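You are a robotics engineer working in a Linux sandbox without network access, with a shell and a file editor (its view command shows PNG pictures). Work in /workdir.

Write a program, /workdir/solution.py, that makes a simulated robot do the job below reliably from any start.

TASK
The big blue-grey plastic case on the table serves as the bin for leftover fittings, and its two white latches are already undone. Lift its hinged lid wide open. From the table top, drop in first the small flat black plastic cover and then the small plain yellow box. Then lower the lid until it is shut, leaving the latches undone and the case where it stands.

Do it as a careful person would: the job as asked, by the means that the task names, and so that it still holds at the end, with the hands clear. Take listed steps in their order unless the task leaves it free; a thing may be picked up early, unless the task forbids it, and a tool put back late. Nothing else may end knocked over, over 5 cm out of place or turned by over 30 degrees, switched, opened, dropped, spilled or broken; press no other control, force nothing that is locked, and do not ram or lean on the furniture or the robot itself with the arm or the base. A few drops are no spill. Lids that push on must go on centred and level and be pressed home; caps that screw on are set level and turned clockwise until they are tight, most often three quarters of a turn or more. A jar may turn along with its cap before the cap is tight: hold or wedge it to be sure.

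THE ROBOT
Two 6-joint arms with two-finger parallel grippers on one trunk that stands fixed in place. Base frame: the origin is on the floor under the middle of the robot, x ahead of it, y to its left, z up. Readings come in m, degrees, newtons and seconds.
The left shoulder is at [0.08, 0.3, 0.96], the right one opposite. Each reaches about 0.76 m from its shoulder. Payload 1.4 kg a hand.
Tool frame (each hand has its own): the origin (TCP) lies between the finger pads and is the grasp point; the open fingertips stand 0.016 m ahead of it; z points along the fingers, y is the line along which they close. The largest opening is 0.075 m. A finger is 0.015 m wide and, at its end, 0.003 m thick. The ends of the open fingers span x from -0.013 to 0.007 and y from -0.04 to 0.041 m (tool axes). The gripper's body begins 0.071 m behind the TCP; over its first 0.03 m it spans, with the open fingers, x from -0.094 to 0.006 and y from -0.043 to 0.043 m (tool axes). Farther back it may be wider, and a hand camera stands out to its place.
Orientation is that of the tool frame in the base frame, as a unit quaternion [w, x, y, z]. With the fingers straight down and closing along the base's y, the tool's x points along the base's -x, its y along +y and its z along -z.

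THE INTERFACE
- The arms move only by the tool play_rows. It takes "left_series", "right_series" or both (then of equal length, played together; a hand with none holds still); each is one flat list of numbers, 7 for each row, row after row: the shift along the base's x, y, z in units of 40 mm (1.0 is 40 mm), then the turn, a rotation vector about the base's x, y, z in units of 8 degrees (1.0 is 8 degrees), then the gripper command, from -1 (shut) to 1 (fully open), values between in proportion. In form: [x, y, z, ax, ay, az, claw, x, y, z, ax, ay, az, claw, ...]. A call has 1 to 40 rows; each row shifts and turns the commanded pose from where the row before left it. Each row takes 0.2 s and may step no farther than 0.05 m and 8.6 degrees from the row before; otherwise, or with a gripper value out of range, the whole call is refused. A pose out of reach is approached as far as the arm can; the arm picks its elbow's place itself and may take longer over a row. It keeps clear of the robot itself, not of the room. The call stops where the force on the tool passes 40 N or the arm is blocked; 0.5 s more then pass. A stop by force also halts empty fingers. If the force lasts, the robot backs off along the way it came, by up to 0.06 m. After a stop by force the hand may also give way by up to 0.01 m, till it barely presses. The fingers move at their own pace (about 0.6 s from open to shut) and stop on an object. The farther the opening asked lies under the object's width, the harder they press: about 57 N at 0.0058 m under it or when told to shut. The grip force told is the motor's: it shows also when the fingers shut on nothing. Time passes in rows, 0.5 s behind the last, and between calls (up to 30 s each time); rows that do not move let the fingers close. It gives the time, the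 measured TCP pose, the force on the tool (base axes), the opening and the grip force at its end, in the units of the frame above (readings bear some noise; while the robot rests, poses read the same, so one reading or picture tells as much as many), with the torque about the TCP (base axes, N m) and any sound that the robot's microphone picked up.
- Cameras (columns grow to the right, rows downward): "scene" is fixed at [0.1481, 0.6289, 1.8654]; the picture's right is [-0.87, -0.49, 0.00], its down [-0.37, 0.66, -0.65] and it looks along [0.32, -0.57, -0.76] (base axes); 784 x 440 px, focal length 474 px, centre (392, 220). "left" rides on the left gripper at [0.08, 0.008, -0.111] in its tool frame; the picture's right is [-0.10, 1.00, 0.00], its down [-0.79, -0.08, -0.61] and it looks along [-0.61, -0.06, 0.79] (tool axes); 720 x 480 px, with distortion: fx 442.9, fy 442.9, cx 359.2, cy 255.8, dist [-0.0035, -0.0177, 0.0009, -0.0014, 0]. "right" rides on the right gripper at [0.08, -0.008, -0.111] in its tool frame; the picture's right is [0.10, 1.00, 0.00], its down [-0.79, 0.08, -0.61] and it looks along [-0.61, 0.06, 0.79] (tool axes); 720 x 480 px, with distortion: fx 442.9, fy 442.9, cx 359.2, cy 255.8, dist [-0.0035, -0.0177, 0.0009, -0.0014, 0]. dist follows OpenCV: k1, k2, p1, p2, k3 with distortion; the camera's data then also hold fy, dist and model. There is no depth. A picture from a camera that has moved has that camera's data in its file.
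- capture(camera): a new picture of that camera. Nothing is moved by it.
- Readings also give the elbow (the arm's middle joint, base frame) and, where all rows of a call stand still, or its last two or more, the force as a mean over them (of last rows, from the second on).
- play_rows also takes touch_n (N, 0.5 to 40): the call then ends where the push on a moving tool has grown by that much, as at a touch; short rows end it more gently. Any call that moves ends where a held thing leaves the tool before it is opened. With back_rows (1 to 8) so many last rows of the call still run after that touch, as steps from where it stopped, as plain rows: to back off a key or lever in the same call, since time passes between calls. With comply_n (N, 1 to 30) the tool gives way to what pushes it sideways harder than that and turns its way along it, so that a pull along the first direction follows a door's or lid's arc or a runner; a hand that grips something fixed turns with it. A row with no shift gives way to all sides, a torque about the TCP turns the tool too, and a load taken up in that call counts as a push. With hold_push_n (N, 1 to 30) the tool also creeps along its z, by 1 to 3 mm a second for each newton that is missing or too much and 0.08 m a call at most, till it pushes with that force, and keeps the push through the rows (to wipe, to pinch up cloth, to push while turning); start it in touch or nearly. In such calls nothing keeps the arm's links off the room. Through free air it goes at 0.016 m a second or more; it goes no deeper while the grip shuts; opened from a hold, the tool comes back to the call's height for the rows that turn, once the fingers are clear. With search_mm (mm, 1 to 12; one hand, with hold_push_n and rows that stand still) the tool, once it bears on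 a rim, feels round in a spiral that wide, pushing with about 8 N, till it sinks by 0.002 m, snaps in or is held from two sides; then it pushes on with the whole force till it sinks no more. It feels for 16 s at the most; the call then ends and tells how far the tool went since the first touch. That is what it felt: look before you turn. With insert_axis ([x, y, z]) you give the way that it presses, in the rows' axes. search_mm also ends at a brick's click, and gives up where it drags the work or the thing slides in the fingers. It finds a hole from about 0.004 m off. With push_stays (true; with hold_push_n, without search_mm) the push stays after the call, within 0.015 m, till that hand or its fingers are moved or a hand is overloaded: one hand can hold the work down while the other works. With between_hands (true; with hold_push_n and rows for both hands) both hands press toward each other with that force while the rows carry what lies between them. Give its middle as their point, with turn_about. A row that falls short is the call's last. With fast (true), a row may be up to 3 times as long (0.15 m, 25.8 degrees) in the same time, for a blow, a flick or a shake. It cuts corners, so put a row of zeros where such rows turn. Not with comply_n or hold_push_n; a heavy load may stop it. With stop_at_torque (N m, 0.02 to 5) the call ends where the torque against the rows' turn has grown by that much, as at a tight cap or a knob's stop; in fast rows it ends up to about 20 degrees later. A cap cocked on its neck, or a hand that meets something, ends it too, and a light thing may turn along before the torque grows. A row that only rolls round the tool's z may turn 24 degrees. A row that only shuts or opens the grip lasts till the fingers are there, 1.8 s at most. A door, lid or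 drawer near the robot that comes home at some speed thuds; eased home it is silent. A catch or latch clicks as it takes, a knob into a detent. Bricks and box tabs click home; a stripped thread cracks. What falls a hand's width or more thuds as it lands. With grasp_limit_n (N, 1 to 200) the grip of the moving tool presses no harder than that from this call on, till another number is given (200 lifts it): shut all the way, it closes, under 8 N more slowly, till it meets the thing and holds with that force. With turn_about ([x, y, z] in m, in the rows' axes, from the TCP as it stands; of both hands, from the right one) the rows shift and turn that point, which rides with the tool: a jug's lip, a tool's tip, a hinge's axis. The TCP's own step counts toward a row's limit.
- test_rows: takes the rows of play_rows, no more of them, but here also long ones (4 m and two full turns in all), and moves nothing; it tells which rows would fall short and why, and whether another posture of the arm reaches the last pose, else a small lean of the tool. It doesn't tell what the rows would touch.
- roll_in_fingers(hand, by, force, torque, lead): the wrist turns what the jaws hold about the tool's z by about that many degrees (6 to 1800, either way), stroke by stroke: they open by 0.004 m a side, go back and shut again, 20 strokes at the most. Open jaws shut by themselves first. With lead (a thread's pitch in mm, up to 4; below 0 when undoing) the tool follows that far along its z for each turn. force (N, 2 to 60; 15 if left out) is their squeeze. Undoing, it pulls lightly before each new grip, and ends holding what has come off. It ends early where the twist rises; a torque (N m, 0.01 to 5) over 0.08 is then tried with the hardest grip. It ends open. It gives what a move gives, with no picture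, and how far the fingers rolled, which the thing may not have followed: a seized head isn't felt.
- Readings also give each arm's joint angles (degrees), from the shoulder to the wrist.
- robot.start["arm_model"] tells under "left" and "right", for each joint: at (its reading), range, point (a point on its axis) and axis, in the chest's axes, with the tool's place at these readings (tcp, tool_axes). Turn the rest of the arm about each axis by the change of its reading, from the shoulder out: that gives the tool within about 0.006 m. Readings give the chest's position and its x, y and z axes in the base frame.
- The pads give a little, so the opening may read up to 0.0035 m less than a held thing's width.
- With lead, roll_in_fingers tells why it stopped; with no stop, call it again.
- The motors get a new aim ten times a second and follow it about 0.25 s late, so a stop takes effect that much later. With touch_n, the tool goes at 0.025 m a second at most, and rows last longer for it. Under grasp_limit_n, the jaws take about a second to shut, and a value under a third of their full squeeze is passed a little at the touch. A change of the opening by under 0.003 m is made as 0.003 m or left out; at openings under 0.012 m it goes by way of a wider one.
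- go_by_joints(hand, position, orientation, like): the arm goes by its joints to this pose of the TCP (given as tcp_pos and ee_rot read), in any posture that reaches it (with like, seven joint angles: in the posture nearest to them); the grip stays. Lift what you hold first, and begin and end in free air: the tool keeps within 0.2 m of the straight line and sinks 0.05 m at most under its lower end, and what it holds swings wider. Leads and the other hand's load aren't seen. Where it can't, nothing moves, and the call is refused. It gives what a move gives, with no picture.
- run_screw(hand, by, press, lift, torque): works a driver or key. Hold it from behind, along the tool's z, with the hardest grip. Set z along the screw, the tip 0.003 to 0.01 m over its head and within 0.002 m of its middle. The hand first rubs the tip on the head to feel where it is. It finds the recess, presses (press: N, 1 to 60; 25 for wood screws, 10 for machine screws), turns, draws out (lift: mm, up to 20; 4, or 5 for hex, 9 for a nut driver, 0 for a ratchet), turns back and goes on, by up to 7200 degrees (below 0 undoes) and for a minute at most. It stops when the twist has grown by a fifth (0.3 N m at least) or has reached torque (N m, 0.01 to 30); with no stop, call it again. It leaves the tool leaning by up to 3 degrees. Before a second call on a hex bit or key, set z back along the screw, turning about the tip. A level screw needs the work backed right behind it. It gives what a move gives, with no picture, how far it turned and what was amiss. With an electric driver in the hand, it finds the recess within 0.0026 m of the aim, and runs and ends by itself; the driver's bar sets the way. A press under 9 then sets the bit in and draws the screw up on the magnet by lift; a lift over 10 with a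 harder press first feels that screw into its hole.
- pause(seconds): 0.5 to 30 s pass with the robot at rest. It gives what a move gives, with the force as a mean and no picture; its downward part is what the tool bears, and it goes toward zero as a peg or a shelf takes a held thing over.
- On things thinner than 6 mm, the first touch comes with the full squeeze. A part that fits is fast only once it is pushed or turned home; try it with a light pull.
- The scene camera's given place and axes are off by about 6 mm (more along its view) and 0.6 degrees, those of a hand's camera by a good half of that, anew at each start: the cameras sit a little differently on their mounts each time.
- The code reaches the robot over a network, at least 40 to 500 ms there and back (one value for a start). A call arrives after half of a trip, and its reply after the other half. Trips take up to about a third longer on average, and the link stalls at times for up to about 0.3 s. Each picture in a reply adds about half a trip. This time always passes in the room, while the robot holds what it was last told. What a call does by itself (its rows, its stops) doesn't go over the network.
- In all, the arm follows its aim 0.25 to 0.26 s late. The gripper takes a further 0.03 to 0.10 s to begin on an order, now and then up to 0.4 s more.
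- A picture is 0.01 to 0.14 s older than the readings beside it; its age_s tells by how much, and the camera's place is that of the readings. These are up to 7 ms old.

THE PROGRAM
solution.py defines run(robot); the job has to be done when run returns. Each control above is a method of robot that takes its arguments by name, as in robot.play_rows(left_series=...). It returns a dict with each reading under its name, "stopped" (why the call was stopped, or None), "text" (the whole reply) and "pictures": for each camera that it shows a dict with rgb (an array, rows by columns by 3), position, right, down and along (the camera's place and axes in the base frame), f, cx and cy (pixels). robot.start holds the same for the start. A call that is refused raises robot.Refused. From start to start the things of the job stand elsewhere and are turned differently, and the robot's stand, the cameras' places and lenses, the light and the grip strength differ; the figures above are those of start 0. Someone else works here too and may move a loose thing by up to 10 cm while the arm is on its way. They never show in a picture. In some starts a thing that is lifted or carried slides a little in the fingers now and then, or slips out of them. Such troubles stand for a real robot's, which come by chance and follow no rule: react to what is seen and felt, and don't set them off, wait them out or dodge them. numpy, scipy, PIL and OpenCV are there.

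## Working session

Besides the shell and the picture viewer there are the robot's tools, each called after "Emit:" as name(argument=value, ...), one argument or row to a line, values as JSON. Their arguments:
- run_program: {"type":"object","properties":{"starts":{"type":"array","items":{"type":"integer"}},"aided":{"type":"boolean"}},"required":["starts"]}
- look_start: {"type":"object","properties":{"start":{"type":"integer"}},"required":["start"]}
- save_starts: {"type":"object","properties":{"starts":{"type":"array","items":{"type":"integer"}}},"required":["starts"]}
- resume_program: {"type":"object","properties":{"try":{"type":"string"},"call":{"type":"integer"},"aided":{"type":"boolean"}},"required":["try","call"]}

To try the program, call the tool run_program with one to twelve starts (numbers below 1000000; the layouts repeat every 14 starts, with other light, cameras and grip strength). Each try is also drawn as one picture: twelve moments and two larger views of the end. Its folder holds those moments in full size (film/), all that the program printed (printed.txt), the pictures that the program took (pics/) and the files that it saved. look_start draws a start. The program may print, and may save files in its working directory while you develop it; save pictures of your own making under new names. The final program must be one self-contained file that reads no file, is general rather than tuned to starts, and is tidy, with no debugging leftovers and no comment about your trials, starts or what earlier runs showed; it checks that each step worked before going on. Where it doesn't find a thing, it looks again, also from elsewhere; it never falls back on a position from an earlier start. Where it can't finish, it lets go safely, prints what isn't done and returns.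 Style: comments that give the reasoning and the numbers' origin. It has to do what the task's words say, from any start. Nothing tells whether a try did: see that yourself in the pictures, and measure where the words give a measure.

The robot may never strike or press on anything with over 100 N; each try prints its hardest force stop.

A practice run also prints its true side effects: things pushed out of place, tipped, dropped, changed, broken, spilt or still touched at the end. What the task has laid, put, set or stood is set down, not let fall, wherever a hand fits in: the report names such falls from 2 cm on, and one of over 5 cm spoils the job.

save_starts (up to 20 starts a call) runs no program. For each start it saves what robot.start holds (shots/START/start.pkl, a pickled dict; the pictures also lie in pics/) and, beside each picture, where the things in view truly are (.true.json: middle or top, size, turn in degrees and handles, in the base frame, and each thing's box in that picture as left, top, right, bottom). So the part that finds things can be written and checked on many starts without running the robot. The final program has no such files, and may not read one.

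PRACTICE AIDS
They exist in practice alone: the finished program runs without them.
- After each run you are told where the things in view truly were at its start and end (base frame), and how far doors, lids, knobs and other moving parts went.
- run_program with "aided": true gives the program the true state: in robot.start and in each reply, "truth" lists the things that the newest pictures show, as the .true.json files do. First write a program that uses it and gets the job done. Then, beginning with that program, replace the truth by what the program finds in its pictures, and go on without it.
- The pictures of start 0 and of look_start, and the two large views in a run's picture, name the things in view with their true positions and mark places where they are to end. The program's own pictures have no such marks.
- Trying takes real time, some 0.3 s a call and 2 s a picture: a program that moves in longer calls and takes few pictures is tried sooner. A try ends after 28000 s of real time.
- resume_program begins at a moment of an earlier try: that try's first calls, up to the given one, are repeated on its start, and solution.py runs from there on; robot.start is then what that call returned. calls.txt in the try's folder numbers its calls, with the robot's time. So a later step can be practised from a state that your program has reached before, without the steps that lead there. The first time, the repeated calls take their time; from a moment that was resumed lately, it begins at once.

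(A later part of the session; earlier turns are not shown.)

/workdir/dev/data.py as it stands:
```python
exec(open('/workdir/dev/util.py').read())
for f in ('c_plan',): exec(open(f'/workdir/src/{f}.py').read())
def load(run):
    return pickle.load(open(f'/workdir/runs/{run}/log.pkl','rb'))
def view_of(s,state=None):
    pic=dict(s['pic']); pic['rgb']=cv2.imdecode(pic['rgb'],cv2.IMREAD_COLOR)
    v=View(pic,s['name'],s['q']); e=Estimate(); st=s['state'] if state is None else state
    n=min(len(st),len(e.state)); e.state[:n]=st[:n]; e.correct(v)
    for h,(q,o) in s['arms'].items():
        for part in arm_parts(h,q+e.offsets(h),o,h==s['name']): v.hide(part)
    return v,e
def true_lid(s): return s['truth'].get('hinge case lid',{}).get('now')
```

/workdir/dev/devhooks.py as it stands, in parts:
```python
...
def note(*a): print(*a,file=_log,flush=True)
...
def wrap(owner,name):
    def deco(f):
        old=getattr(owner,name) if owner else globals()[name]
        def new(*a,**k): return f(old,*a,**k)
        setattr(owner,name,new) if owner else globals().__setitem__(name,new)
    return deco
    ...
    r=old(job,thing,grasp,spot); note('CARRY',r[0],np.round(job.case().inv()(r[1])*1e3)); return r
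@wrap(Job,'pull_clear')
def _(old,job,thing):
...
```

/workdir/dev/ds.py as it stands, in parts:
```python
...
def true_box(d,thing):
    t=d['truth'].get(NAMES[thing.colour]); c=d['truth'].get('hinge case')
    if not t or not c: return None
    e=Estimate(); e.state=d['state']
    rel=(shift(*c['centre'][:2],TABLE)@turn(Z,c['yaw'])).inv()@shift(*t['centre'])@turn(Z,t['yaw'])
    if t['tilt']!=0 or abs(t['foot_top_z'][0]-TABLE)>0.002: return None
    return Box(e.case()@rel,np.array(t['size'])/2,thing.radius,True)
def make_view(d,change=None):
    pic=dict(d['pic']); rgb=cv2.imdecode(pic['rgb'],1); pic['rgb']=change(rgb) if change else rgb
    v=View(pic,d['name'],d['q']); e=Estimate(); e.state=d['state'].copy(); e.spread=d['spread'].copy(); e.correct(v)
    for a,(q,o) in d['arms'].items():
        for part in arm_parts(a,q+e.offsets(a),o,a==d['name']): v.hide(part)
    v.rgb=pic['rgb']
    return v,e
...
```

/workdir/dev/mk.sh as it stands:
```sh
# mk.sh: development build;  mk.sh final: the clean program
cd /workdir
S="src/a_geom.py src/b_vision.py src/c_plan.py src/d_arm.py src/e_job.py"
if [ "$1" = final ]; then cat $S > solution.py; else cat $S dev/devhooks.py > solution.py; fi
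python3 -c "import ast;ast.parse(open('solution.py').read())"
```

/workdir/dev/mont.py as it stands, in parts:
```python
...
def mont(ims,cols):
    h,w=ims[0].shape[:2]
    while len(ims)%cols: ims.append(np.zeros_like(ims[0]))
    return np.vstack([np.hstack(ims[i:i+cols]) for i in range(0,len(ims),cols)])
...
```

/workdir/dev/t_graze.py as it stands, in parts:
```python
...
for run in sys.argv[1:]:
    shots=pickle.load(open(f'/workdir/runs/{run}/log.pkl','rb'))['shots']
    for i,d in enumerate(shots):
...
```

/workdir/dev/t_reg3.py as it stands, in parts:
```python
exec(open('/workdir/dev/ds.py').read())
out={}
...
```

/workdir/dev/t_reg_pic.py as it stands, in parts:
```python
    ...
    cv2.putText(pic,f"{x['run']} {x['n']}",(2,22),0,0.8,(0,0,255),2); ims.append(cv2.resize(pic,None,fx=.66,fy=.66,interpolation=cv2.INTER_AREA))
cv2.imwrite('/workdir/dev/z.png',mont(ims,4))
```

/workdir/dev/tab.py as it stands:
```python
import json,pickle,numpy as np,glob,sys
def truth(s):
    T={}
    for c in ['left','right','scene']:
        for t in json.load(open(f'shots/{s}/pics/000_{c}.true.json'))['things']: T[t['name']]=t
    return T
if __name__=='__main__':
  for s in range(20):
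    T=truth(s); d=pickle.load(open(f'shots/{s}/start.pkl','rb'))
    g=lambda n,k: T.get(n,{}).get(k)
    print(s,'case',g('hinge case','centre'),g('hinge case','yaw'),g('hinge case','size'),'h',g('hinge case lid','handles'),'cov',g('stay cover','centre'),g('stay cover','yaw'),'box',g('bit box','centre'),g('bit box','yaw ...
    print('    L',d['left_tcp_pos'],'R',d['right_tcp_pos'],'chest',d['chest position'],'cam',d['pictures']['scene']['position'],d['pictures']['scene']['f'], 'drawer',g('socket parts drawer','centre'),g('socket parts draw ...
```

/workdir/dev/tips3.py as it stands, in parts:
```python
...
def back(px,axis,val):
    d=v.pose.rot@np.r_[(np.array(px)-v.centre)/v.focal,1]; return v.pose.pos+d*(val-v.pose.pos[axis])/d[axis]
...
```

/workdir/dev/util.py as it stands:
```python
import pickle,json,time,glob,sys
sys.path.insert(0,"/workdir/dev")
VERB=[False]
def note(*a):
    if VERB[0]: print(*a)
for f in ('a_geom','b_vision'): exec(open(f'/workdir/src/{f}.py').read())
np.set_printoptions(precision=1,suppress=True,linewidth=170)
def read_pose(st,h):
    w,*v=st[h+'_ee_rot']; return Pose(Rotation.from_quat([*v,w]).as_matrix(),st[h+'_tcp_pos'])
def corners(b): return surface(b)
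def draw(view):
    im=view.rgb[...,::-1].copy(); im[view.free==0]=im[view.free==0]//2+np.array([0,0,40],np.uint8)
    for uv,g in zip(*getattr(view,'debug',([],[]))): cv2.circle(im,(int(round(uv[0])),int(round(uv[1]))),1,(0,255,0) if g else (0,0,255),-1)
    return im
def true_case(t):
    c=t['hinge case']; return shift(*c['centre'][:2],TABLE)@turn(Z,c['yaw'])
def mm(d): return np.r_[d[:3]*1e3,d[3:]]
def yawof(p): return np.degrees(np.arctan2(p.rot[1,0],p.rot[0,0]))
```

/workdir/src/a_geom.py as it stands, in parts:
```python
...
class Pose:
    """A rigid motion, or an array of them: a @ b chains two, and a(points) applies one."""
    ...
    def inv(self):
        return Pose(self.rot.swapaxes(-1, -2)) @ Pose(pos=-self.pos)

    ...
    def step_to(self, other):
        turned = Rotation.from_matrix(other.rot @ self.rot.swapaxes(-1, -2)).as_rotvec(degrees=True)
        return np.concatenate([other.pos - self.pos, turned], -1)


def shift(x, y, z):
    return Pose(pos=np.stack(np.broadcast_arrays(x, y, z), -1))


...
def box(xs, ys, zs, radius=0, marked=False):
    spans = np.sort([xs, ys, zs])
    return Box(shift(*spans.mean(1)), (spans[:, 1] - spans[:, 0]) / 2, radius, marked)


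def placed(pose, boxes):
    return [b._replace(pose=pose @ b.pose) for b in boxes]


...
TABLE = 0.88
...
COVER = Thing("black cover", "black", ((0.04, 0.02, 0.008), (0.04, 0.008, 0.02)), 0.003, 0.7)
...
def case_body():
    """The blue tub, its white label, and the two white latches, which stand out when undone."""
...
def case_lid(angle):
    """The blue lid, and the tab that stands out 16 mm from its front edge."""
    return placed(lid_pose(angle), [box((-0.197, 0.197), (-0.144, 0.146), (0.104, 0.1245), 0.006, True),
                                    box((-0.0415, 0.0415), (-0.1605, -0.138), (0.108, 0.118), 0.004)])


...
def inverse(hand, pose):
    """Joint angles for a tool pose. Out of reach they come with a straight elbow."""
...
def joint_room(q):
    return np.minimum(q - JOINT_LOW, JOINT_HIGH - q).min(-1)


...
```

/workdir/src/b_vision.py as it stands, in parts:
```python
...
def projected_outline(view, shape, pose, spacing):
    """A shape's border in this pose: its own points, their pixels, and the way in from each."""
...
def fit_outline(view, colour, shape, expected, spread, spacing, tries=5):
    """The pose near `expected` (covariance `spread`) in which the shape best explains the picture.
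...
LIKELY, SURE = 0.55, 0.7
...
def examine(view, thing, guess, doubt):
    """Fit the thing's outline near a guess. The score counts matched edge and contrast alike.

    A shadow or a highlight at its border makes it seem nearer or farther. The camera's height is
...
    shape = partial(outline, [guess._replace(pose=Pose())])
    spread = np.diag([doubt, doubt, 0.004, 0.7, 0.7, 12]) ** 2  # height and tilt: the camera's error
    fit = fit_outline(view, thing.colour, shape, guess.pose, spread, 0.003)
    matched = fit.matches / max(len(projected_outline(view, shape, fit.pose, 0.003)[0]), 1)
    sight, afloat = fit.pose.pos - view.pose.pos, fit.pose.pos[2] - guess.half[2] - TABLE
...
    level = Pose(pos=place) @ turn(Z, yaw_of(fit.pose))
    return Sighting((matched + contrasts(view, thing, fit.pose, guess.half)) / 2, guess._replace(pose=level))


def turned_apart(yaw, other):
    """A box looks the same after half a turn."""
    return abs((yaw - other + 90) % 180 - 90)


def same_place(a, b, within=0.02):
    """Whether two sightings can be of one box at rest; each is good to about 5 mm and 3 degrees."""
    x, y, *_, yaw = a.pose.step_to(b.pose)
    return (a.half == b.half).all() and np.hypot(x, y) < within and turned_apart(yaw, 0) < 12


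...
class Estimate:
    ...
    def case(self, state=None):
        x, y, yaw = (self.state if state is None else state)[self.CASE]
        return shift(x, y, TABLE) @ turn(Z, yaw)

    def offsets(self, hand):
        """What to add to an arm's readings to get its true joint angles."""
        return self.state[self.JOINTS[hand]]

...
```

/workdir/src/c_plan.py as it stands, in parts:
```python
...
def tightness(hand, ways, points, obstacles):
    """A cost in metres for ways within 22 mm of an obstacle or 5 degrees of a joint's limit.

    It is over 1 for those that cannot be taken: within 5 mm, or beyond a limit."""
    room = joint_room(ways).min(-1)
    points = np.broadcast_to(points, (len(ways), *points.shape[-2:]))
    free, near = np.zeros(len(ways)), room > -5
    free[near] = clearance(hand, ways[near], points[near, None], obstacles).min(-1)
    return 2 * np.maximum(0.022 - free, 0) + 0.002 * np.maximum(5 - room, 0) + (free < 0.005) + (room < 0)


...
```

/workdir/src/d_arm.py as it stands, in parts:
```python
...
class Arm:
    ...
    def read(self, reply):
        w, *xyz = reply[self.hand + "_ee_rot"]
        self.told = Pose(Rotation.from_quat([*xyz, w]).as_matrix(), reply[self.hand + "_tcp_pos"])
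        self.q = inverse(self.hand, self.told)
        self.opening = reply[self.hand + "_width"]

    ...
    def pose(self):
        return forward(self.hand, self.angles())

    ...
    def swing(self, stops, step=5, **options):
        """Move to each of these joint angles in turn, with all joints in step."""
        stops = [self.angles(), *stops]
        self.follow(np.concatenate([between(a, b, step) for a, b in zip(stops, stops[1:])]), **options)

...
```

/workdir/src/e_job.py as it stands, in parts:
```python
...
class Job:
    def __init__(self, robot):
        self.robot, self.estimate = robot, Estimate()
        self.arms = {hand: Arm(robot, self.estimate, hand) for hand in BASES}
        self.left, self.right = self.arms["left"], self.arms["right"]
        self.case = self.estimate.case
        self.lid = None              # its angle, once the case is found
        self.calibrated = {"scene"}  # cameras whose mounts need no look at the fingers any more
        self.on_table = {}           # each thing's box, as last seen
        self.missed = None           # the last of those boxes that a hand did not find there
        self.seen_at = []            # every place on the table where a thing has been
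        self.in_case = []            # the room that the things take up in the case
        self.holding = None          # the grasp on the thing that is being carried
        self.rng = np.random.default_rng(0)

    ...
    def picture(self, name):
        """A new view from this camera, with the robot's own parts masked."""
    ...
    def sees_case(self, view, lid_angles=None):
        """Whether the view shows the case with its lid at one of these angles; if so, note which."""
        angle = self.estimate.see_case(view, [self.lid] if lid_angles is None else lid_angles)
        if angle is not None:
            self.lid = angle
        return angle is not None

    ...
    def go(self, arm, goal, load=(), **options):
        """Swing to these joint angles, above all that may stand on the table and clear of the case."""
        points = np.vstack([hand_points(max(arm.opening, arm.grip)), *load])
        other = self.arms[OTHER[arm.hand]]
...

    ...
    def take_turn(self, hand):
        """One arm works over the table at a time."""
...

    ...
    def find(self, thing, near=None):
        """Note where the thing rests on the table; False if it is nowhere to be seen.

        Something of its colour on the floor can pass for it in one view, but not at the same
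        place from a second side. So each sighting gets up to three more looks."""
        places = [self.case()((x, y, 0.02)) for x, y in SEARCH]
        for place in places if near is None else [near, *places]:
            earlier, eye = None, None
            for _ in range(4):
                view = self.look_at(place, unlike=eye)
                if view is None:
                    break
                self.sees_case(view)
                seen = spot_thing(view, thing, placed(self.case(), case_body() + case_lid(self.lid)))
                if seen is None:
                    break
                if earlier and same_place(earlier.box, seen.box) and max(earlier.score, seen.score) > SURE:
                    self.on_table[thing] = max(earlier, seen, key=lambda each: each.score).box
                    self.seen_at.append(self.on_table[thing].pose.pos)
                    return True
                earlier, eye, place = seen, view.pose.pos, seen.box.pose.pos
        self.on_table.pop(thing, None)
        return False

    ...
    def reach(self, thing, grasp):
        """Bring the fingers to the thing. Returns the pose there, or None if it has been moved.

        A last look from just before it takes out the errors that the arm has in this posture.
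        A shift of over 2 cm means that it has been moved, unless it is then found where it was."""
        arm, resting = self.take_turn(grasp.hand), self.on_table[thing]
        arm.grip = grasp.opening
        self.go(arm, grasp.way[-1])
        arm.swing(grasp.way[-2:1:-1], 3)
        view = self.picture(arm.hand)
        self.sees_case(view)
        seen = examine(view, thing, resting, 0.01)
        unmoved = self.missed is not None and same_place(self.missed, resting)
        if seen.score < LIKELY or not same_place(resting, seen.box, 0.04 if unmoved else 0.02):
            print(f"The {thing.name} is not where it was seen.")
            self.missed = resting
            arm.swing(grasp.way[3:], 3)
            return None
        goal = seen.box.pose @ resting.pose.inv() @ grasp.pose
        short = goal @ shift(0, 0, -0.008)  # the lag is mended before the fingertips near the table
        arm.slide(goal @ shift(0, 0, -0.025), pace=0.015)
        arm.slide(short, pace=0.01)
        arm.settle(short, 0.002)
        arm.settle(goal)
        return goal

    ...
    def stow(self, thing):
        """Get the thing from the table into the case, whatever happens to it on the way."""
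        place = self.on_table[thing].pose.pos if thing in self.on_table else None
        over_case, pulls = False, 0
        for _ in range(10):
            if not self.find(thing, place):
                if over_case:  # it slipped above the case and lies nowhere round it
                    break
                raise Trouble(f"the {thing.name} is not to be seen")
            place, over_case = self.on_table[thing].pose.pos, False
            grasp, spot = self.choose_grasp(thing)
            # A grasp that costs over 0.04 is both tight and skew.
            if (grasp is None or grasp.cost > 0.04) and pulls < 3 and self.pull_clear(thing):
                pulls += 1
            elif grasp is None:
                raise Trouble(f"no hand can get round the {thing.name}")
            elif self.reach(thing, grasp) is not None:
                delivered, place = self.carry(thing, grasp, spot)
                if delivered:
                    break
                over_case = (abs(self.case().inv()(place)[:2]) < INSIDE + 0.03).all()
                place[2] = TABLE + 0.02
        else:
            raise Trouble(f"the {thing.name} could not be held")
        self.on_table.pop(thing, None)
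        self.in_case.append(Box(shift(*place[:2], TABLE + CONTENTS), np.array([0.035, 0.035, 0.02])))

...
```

```bash
cd /workdir; for s in 5018 5004; do echo == $s; grep -v '^lead' runs/026_start$s/log.txt | cut -c1-260 | tail -n +8; done
```

```text
== 5018
LOOK 8 scene seen 96.0 true 96.3 0.92 blue 138
LOOK 9 right seen 96.0 true 96.3 0.84 blue 79
FIND yellow (1.0, 78, '[ -55 -229   41]', 30, 'err', '[-1 -2  2]', 0, 0)
LOOK 10 left seen None true 96.3 0.79 blue 22
FIND yellow (1.0, 78, '[ -53 -232   42]', 29, 'err', '[ 1 -5  3]', -1, 0)
LOOK 11 right seen 96.0 true 96.3 0.69 blue 51
FIND black (1.0, 16, '[  69 -284    6]', -165, 'err', '[ 0 -2 -2]', -1, 0)
LOOK 12 right seen 96.0 true 96.3 0.89 blue 71
FIND black (0.99, 16, '[  68 -285    8]', 16, 'err', '[ 0 -2  0]', 0, 0)
PLAN ('left', 13, 3, 40)
LOOK 13 left seen None true 96.3 0.76 blue 39
PRE 13 [ 8.4 21.2  2.7  3.5] (0.37, 16, '[  65 -262    8]', -161, 'err', '[-58 -22   0]', 2, 0)
LOOK 14 right seen 96.0 true 96.3 0.8 blue 45
FIND black (0.93, 16, '[ 124 -240    4]', -164, 'err', '[ 2  0 -4]', -1, 0)
LOOK 15 right seen 96.0 true 96.3 0.87 blue 116
FIND black (1.0, 16, '[ 121 -240    7]', -163, 'err', '[-1 -1 -1]', 0, 0)
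PLAN ('left', 57, 3, 40)
LOOK 16 right seen 96.0 true 96.3 0.94 blue 140
PRE 16 [ 1.  -2.1 -2.  -0.4] (0.95, 16, '[ 124 -240    5]', -164, 'err', '[ 2  0 -3]', -1, 0)
DRAG right asked [-70.   0.   0.] went [-56.9   2.4   0.8] aim-told [-19.6  -4.7 -19.6] [6.4 1.2 6. ]
DRAG right asked [-70.   0.   0.] went [-65.5   1.5   0.5] aim-told [-24.1  -6.6 -19.2] [2.5 0.1 4.2]
PULL True
LOOK 17 right seen 96.0 true 96.3 0.57 blue 51
FIND black (0.85, 16, '[  75 -263    3]', -164, 'err', '[ 1  2 -5]', 0, 0)
LOOK 18 right seen 96.0 true 96.3 0.75 blue 54
FIND black (0.99, 16, '[  76 -265    4]', -164, 'err', '[ 3 -1 -4]', 0, 0)
PLAN ('left', 17, 3, 40)
LOOK 19 left seen None true 96.3 0.74 blue 32
PRE 19 [ 9.3 -3.4  9.1  0.9] (0.89, 16, '[  86 -263   13]', -163, 'err', '[13  1  5]', 1, 0)
LET GO ['  File "solution.py", line 942, in follow', '    raise Trouble(f"the {self.hand} arm cannot reach where it has to")', '<run_path>.Trouble: the left arm cannot reach where it has to', '']
LOOK 20 scene seen 96.0 true 96.3 0.9 blue 135
LOOK 21 right seen 96.0 true 96.3 0.65 blue 55
FIND yellow None
LOOK 22 right seen 96.0 true 96.3 0.8 blue 76
FIND yellow (1.0, 78, '[ -54 -227   39]', 30, 'err', '[-1  0  0]', 0, 0)
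LOOK 23 left seen None true 96.3 0.0 blue 0
FIND yellow (1.0, 78, '[ -50 -230   43]', 30, 'err', '[ 4 -3  4]', 0, 0)
LOOK 24 right seen 96.0 true 96.3 0.81 blue 62
FIND black (0.97, 16, '[  75 -266    7]', -164, 'err', '[ 2 -1 -1]', 0, 0)
LOOK 25 right seen 96.0 true 96.3 0.81 blue 60
FIND black (1.0, 16, '[  75 -265    6]', -164, 'err', '[ 2  0 -2]', 0, 0)
PLAN ('left', 15, 3, 40)
LOOK 26 left seen None true 96.3 0.52 blue 23
PRE 26 [10.6 -5.8  6.6  0.4] (0.91, 16, '[  87 -265   13]', -163, 'err', '[14  0  5]', 1, 0)
LET GO ['  File "solution.py", line 942, in follow', '    raise Trouble(f"the {self.hand} arm cannot reach where it has to")', '<run_path>.Trouble: the left arm cannot reach where it has to', '']
LOOK 27 scene seen 96.0 true 96.3 0.89 blue 134
== 5004
LOOK 8 scene seen 98.0 true 97.2 0.96 blue 155
LOOK 9 right seen 98.0 true 97.2 0.88 blue 72
FIND yellow (1.0, 78, '[ -55 -228   39]', 30, 'err', '[-2  0  0]', 0, 0)
LOOK 10 left seen None true 97.2 0.79 dark blue 26
FIND yellow (1.0, 78, '[ -48 -235   41]', 29, 'err', '[ 6 -7  2]', -1, 0)
LOOK 11 right seen 98.0 true 97.2 0.66 blue 49
FIND black (1.0, 16, '[  69 -285    7]', -164, 'err', '[ 0 -2 -1]', 0, 0)
LOOK 12 right seen 98.0 true 97.2 0.91 blue 67
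FIND black (0.99, 16, '[  68 -284    7]', 16, 'err', '[ 0 -2 -1]', 0, 0)
PLAN ('left', 13, 3, 40)
LOOK 13 left seen None true 97.2 0.72 dark blue 39
PRE 13 [ 16.9 -12.1   5.7   0.7] (0.9, 16, '[  89 -286   13]', -164, 'err', '[21 -4  5]', 0, 0)
LOOK 14 right seen 98.0 true 97.2 0.8 blue 44
FIND black (0.97, 16, '[  74 -282    3]', -165, 'err', '[ 5  0 -5]', -1, 0)
LOOK 15 left seen None true 97.2 0.0 blue 0
FIND black (0.83, 16, '[  78 -294   10]', -165, 'err', '[  9 -12   2]', -1, 0)
PLAN ('left', 13, 3, 40)
LOOK 16 left seen None true 97.2 0.83 blue 39
PRE 16 [ 13.2 -12.4  10.    0.9] (0.89, 16, '[  92 -286   13]', -164, 'err', '[23 -3  5]', 0, 0)
LET GO ['  File "solution.py", line 942, in follow', '    raise Trouble(f"the {self.hand} arm cannot reach where it has to")', '<run_path>.Trouble: the left arm cannot reach where it has to', '']
LOOK 17 scene seen 98.0 true 97.2 0.96 blue 152
LOOK 18 right seen 98.0 true 97.2 0.78 blue 46
FIND yellow (0.94, 78, '[ -56 -228   40]', 30, 'err', '[-2  0  1]', 0, 0)
LOOK 19 left seen None true 97.2 0.88 dark blue 22
FIND yellow (0.98, 78, '[ -49 -235   42]', -152, 'err', '[ 5 -8  3]', -2, 0)
LOOK 20 right seen 98.0 true 97.2 0.7 blue 46
FIND black (0.99, 16, '[  68 -285    6]', -165, 'err', '[ 0 -2 -2]', -1, 0)
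LOOK 21 right seen 98.0 true 97.2 0.79 blue 60
FIND black (0.99, 16, '[  67 -285    7]', -165, 'err', '[-2 -2 -1]', -1, 0)
PLAN ('left', 21, 3, 40)
LOOK 22 left seen None true 97.2 0.67 dark blue 31
PRE 22 [ 20.7 -11.9   7.1   0.8] (0.89, 16, '[  92 -284   13]', -164, 'err', '[24 -2  5]', 0, 0)
LET GO ['  File "solution.py", line 942, in follow', '    raise Trouble(f"the {self.hand} arm cannot reach where it has to")', '<run_path>.Trouble: the left arm cannot reach where it has to', '']
LOOK 23 scene seen 98.0 true 97.2 0.96 blue 152
```

```bash
cd /workdir; cat > dev/t_pre.py <<'EOF'
exec(open('/workdir/dev/ds.py').read())
sys.path.insert(0,'/workdir/dev'); from mont import mont
ims=[]
for run,ns in (('026_start5018',(19,26)),('026_start5004',(13,16,22)),('018_start10',(16,))):
    S=pickle.load(open(f'/workdir/runs/{run}/log.pkl','rb'))['shots']
    for n in ns:
        d=S[n-1]; v,e=make_view(d); b=true_box(d,COVER); shape=partial(outline,[b._replace(pose=Pose())])
        fit=fit_outline(v,'black',shape,b.pose,np.diag([.01,.01,0.004,0.7,0.7,12])**2,0.003)
        print(run,n,'q',(d['q']+e.offsets('left')).round(),'off',e.offsets('left'),'sig',np.sqrt(np.diag(e.spread))[21:27],'raw err',b.pose.step_to(fit.pose)*[1e3,1e3,1e3,1,1,1],'sight',(b.pose.pos-v.pose.pos)*1e3)
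        pic=v.rgb[...,::-1].copy()
        for bb,col in (([b._replace(pose=fit.pose)],(255,0,255)),([b],(0,255,0)),(placed(e.case(),case_body()+case_lid(d['lid'])),(0,255,255))):
            for uv in projected_outline(v,partial(outline,bb),Pose(),0.004)[1]: cv2.circle(pic,tuple(int(round(k)) for k in uv),1,col,-1)
        cv2.putText(pic,f"{run} {n}",(2,22),0,0.8,(0,0,255),2); ims.append(cv2.resize(pic,None,fx=.85,fy=.85,interpolation=cv2.INTER_AREA))
cv2.imwrite('/workdir/dev/z.png',mont(ims,3))
EOF
python3 dev/t_pre.py
```

```text
026_start5018 19 q [-50.  49.  36.  60.  23. -29.] off [-0.07 -1.05  1.   -1.68 -4.28  1.94] sig [0.61 0.73 0.53 0.64 0.73 0.6 ] raw err [ 4.   -3.21  8.45 -0.11 -0.06  0.9 ] sight [165.39 -47.94 -83.67]
026_start5018 26 q [-50.  48.  38.  59.  20. -27.] off [-0.1  -1.12  1.02 -1.64 -4.28  1.96] sig [0.67 0.78 0.6  0.69 0.78 0.66] raw err [ 4.41 -4.13  8.6  -0.14 -0.23  0.83] sight [164.59 -56.31 -87.01]
026_start5004 13 q [-52.  46.  41.  57.  23. -29.] off [-0.07 -1.48  1.46 -2.21 -3.9   1.85] sig [0.6  0.77 0.48 0.68 0.7  0.6 ] raw err [ 0.47 -8.11 11.71 -0.21 -0.21  0.21] sight [169.63 -53.36 -85.11]
026_start5004 16 q [-51.  47.  41.  55.  23. -27.] off [-0.13 -1.52  1.47 -2.18 -3.9   1.81] sig [0.66 0.82 0.56 0.73 0.76 0.66] raw err [ 0.66 -8.18 12.06 -0.22 -0.14  0.03] sight [162.2  -52.9  -77.62]
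026_start5004 22 q [-53.  49.  36.  62.  29. -36.] off [-0.21 -1.58  1.48 -2.12 -3.91  1.79] sig [0.71 0.86 0.62 0.78 0.81 0.72] raw err [ 1.53 -9.29 12.03 -0.11 -0.06  0.18] sight [178.62 -34.45 -81.59]
018_start10 16 q [-43.  50.  29.  75.   6. -11.] off [-0.13 -0.43  0.69 -1.39  0.06 -1.13] sig [0.51 0.6  0.52 0.54 0.52 0.6 ] raw err [ 1.53 -4.51  0.25 -0.14 -0.16  0.58] sight [ 130.33  -82.26 -123.84]
```

View /workdir/dev/z.png

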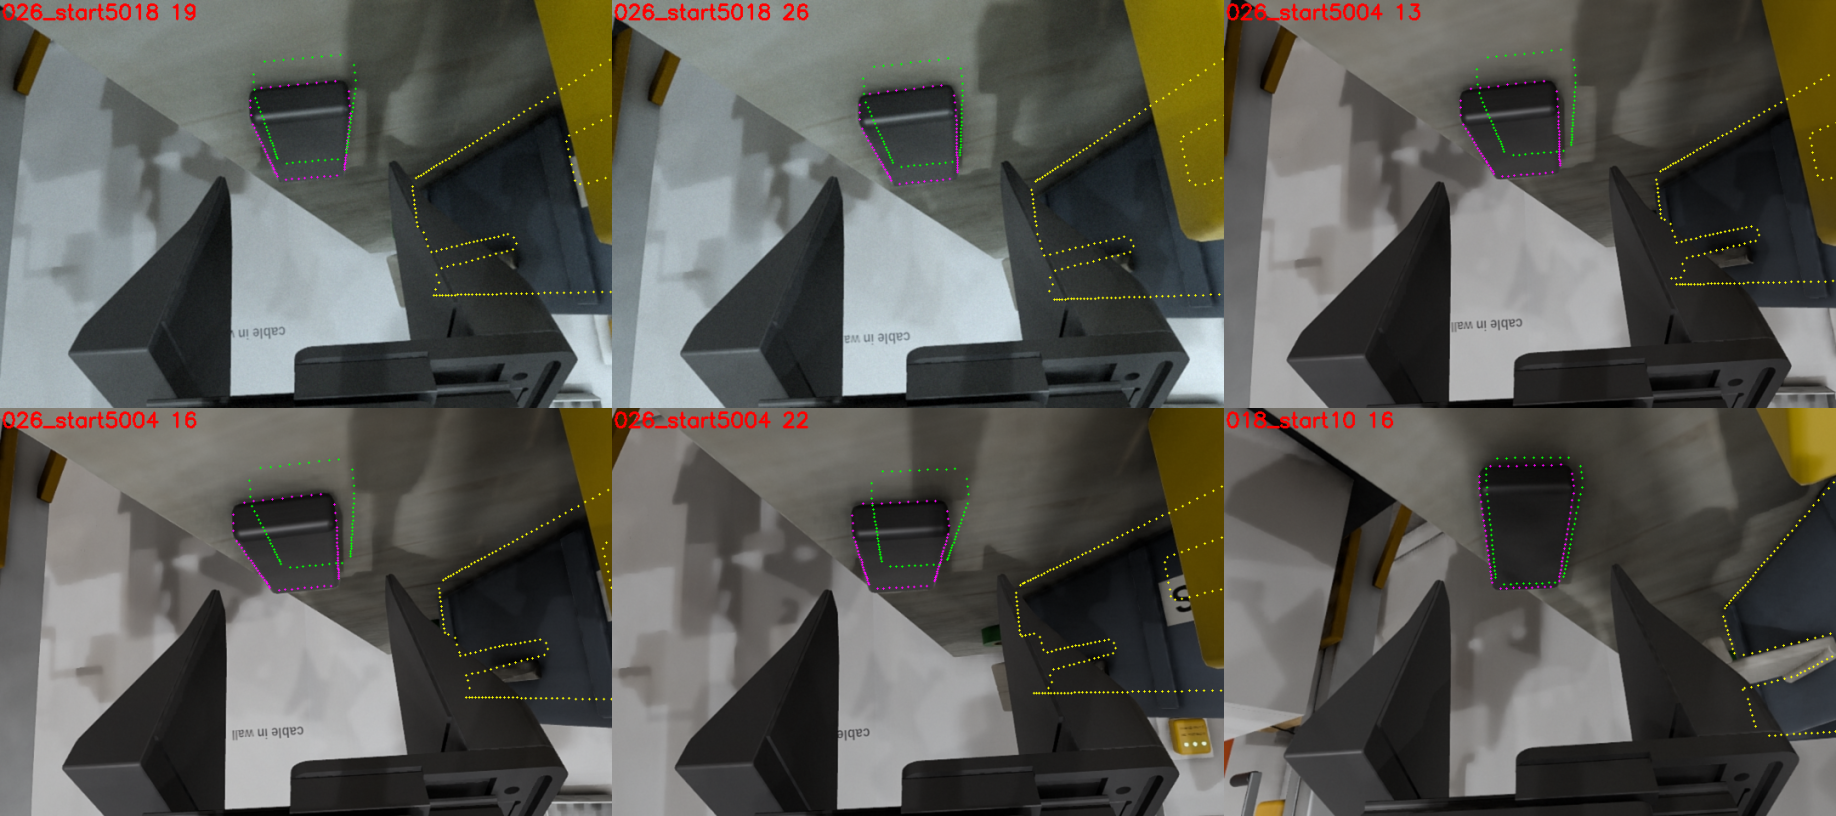

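```bash
cd /workdir; python3 - <<'EOF'
def sub(f,a,b):
    s=open(f).read(); assert s.count(a)==1,(f,a,s.count(a)); open(f,'w').write(s.replace(a,b))
sub('src/b_vision.py','''    A shadow or a highlight at its border makes it seem nearer or farther. The camera's height is
    good to 5 mm, so any more than that is taken back along the line of sight."""''','''    A shadow or a highlight at its border makes it seem nearer or farther, while the arm's errors
    mostly shift it across the line of sight. So where it seems to be over 5 mm off the table, only
    the part of that along the line of sight is taken back."""''')
sub('src/b_vision.py','''    place = fit.pose.pos + sight / sight[2] * (np.clip(afloat, -0.005, 0.005) - afloat)
''','''    place = fit.pose.pos + sight * sight[2] / (sight @ sight) * (np.clip(afloat, -0.005, 0.005) - afloat)
''')
sub('src/b_vision.py','''def turned_apart(''','''def grounded(b):
    """The box at the height at which it rests on the table."""
    return b._replace(pose=shift(0, 0, TABLE + b.half[2] - b.pose.pos[2]) @ b.pose)


def turned_apart(''')
sub('src/e_job.py','''self.on_table[thing] = max(earlier, seen, key=lambda each: each.score).box''','''self.on_table[thing] = grounded(max(earlier, seen, key=lambda each: each.score).box)''')
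sub('src/c_plan.py','''    """A cost in metres for ways within 22 mm of an obstacle or 5 degrees of a joint's limit.

    It is over 1 for those that cannot be taken: within 5 mm, or beyond a limit."""
''','''    """A cost in metres for ways within 22 mm of an obstacle or 5 degrees of a joint's limit, or with
    the elbow bent by under 36 degrees, which leaves less than 2 cm of reach for corrections.

    It is over 1 for those that cannot be taken: within 5 mm, or beyond a limit."""
''')
sub('src/c_plan.py','''    return 2 * np.maximum(0.022 - free, 0) + 0.002 * np.maximum(5 - room, 0) + (free < 0.005) + (room < 0)
''','''    lacking = np.maximum([0.022 - free, 5 - room, 36 - ways[..., 2].min(-1)], 0)
    return (2, 0.002, 0.001) @ lacking + (free < 0.005) + (room < 0)
''')
sub('src/e_job.py','''        self.seen_at = []  ''','''        self.replan = False          # whether a hand has just seen the thing a little beyond its reach
        self.seen_at = []  ''')
s=open('src/e_job.py').read()
old=s[s.index('''        """Bring the fingers to the thing.'''):s.index('''        short = goal @ shift(0, 0, -0.008)''')]
sub('src/e_job.py',old,'''        """Bring the fingers to the thing. Returns the pose there, or None if it lies otherwise.

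        A last look from just before it takes out the errors that the arm has in this posture.
        A shift of over 2 cm means that it has been moved, unless it is then found where it was."""
        arm, resting = self.take_turn(grasp.hand), self.on_table[thing]
        arm.grip = grasp.opening
        self.go(arm, grasp.way[-1])
        arm.swing(grasp.way[-2:1:-1], 3)
        view = self.picture(arm.hand)
        self.sees_case(view)
        seen = examine(view, thing, resting, 0.01)
        within = 0.04 if self.missed is not None and same_place(self.missed, resting) else 0.02
        there = seen.score > LIKELY and same_place(resting, seen.box, within)
        goal = seen.box.pose @ resting.pose.inv() @ grasp.pose
        if not there:
            print(f"The {thing.name} is not where it was seen.")
            self.missed = resting
        elif joint_room(inverse(arm.hand, goal)) < -2:
            self.on_table[thing], self.replan = grounded(seen.box), True
        if not there or self.replan:
            arm.swing(grasp.way[3:], 3)
            return None
''')
sub('src/e_job.py','''            if not self.find(thing, place):
''','''            known, self.replan = self.replan, False
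            if not (known or self.find(thing, place)):
''')
EOF
awk 'length>112' src/*.py; cat dev/t_disp.py | head -60
```

```text
exec(open('/workdir/dev/t_plan4.py').read().replace("__name__=='__main__'","False"))
from multiprocessing import Pool
mode=sys.argv[1]
def one(k):
    rng=np.random.default_rng(k); s=[0,1,3,10][k%4] if mode!='cover' else k%14
    C,B=boxes(s); obs=placed(C,open_case(96))
    name='stay cover' if mode=='cover' else 'bit box'; b=B[name]; others=[B['bit box']] if mode=='cover' else []
    half=b.half if mode!='lying' else np.array(YELLOW_BOX.rests[k//4%2])
    while True:
        d=rng.uniform(0.03,0.1)*turn(Z,rng.uniform(0,360))(X); p=b.pose.pos+d; p[2]=TABLE+half[2]
        t=Box(Pose(pos=p)@turn(Z,yaw_of(b.pose)+rng.uniform(-40,40)+(mode=='lying')*rng.uniform(0,180)),half)
        if p[0]>0.36 and p[1]>C.pos[1]-0.305 and distances(placed(C,case_body())+others,surface(t)).min()>0.004: break
    res=best(C,t,others); txt=f"{s} {np.round(C.inv()(p)*1e3)} yaw {round(yaw_of(C.inv()@t.pose))} h {half[2]*2e3} "
    for n in range(3):
        if res is not None and res[1].cost<=0.04: break
        known=[t.pose.pos,*C([(a*0.165,c*0.115,0) for a in(-1,1) for c in(-1,1)]),B['bit box'].pose.pos]+([B['stay cover'].pose.pos] if len(sys.argv)<4 else [])
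        pull,plan=best_drag(t,known,obs+others)
        txt+=f"cost {res and round(res[1].cost*1e3)} "
        if pull is None: txt+=f'nodrag({len(pulls(t,known,obs+others))}) '; break
        t=t._replace(pose=shift(*0.7*pull)@t.pose); txt+=f'pull {np.round(pull*1e3)} '; res=best(C,t,others)
    return (res[1].cost if res else 9), txt+f"-> {res and round(res[1].cost*1e3)}"
if __name__=='__main__':
    with Pool(2) as p: R=p.map(one,range(int(sys.argv[2])))
    print(mode,len(R),'none',sum(r[0]>1 for r in R),'pulls',sum('pull ' in r[1] for r in R))
    for r in sorted(R,reverse=True)[:12]: print(r[1])
```

```bash
cd /workdir; cat dev/t_plan4.py; head -12 dev/t_plan3.py | cut -c1-200
```

```text
exec(open('/workdir/dev/data.py').read())
from tab import truth
def boxes(s):
    T=truth(s); return true_case(T),{n:Box(shift(*T[n]['centre'])@turn(Z,T[n]['yaw']),np.array(T[n]['size'])/2,0,True) for n in('stay cover','bit box')}
def best(C,thing,others):
    obs=placed(C,open_case(96)); P=[]
    for hand in BASES:
        for g in grasps(hand,thing,obs+others):
            sp=spot_in_case(g,C,obs)
            if sp.cost<1: P.append((g.cost+sp.cost,g,sp))
    return min(P,key=lambda p:p[0],default=None)
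def report(C,thing,others):
    p=best(C,thing,others)
    if not p: return print('   NONE')
    c,g,sp=p; T=forward(g.hand,sp.way[0]); h=T@g.held.pose
    print('   ',g.hand,'cost',round(g.cost*1e3),round(sp.cost*1e3),'w',round(g.width*1e3),'lean',round(np.degrees(np.arccos(-g.pose.rot[2,2]))),'drop at',C.inv()(h.pos)*1e3,'tilt',round(np.degrees(np.arccos(h.rot[2,2]))),'yz',round(T.rot[2,1],2))
if __name__=='__main__':
  for s in range(14):
    C,B=boxes(s); print(s,end=''); report(C,B['stay cover'],[B['bit box']])
    if s in(0,1,3,10): report(C,B['bit box'],[])
exec(open('/workdir/dev/util.py').read()); exec(open('/workdir/src/c_plan.py').read())
from tab import truth
T=truth(5); C=true_case(T); obs=placed(C,open_case())
B={n:Box(shift(*T[n]['centre'])@turn(Z,T[n]['yaw']),np.array(T[n]['size'])/2,0,True) for n in('stay cover','bit box')}
thing=B['stay cover']; obs+=[B['bit box']]; hand='right'
rng=np.random.default_rng(0)
for yaw in (0,180):
 for slack in (.026,.016):
  for tw in (0,12,24,35):
   for sd in (6,12):
    points=hand_points(.04/np.cos(np.radians(tw))+slack)
    tilt,side,twist,along,back=rng.uniform([-65,-sd,-tw,-.028,.03],[65,sd,tw,.028,.09],(2500,5)).T
```

```bash
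cd /workdir; head -8 dev/data.py | cut -c1-220; sed -i "s/'yz',round(T.rot\[2,1\],2))/'elbow',round(g.way[0,2]),round(sp.way[0,2]))/" dev/t_plan4.py; export OMP_NUM_THREADS=1 OPENBLAS_NUM_THREADS=1; time python3 dev/t_plan4.py; time python3 dev/t_disp.py cover 112
```

```text
exec(open('/workdir/dev/util.py').read())
for f in ('c_plan',): exec(open(f'/workdir/src/{f}.py').read())
def load(run):
    return pickle.load(open(f'/workdir/runs/{run}/log.pkl','rb'))
def view_of(s,state=None):
    pic=dict(s['pic']); pic['rgb']=cv2.imdecode(pic['rgb'],cv2.IMREAD_COLOR)
    v=View(pic,s['name'],s['q']); e=Estimate(); st=s['state'] if state is None else state
    n=min(len(st),len(e.state)); e.state[:n]=st[:n]; e.correct(v)
0    left cost 16 3 w 40 lean 49 drop at [ 35.9 -13.3  36.1] tilt 0 elbow 36 68
    right cost 10 21 w 42 lean 20 drop at [42.3 23.6 60.5] tilt 82 elbow 77 41
1    right cost 2 42 w 40 lean 4 drop at [  9.  -40.6  73.5] tilt 49 elbow 78 39
    right cost 6 42 w 42 lean 18 drop at [-104.5  -48.1   80. ] tilt 30 elbow 51 36
2    left cost 10 6 w 40 lean 30 drop at [ 26.2 -48.3  39. ] tilt 8 elbow 44 42
3    left cost 12 3 w 40 lean 41 drop at [-9.5 29.9 36.3] tilt 0 elbow 37 44
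    right cost 9 46 w 42 lean 31 drop at [-59.8 -64.4  85.1] tilt 25 elbow 47 37
4    right cost 1 31 w 40 lean 0 drop at [-97.1 -55.4  60.6] tilt 36 elbow 68 36
5    left cost 89 3 w 40 lean 50 drop at [ 58.6 -10.4  36.3] tilt 1 elbow 32 68
6    left cost 14 3 w 40 lean 42 drop at [ 60.9 -59.9  36.4] tilt 1 elbow 38 56
7    left cost 52 4 w 40 lean 38 drop at [57.7 39.3 36.5] tilt 1 elbow 38 49
8    left cost 25 3 w 40 lean 50 drop at [101.3  20.7  36.2] tilt 0 elbow 37 45
9    right cost 9 32 w 40 lean 23 drop at [-22.1 -41.5  63. ] tilt 29 elbow 66 41
10    left cost 18 3 w 40 lean 32 drop at [-102.4   66.7   36.5] tilt 1 elbow 44 55
    left cost 30 22 w 42 lean 9 drop at [ 99.9 -13.9  61.7] tilt 57 elbow 54 75
11    left cost 11 6 w 40 lean 34 drop at [-40.4 -68.8  39. ] tilt 8 elbow 45 47
12    left cost 11 3 w 40 lean 34 drop at [ 19.1 -33.6  36.2] tilt 0 elbow 37 50
13    right cost 4 19 w 40 lean 7 drop at [-112.5  -22.3   52. ] tilt 32 elbow 77 37
cover 112 none 1 pulls 35
5 [ 175. -216.    8.] yaw 40 h 16.0 cost None nodrag(0) -> None
5 [ 181. -241.    8.] yaw -18 h 16.0 cost None pull [35.  0.  0.] cost 70 nodrag(0) -> 70
11 [  17. -279.    8.] yaw 5 h 16.0 -> 40
7 [  31. -268.    8.] yaw 170 h 16.0 -> 39
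12 [  39. -225.    8.] yaw 14 h 16.0 -> 39
13 [ -59. -286.    8.] yaw -144 h 16.0 -> 39
7 [ 151. -248.    8.] yaw 140 h 16.0 cost None pull [-70.   0.   0.] -> 36
8 [  30. -251.    8.] yaw 12 h 16.0 -> 36
5 [  89. -238.    8.] yaw -7 h 16.0 cost 55 pull [-68. -18.   0.] -> 35
3 [  11. -272.    8.] yaw -166 h 16.0 -> 34
3 [  21. -289.    8.] yaw 151 h 16.0 cost 45 pull [  9. -34.   0.] -> 34
3 [ -29. -290.    8.] yaw 172 h 16.0 -> 33
real	0m28.828s
user	0m27.262s
sys	0m1.505s

real	2m9.571s
user	3m45.964s
sys	0m12.509s
```

```bash
cd /workdir; python3 - <<'EOF'
s=open('dev/devhooks.py').read()
if "'REPLAN'" not in s:
    s=s.replace("@wrap(Job,'pull_clear')","""@wrap(Job,'reach')
def _(old,job,thing,grasp):
    r=old(job,thing,grasp)
    if job.replan: note('REPLAN')
    elif r is not None: note('AT',grasp.hand,'elbow',round(grasp.way[0,2]),round(job.arms[grasp.hand].q[2]),LAST['force'])
    return r
@wrap(Job,'pull_clear')""")
    open('dev/devhooks.py','w').write(s)
EOF
bash dev/mk.sh; python3 -c "import ast;ast.parse(open('solution.py').read())"; grep -n "replan" src/e_job.py
```

```text
51:        self.replan = False          # whether a hand has just seen the thing a little beyond its reach
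362:            self.on_table[thing], self.replan = grounded(seen.box), True
363:        if not there or self.replan:
431:            known, self.replan = self.replan, False
```

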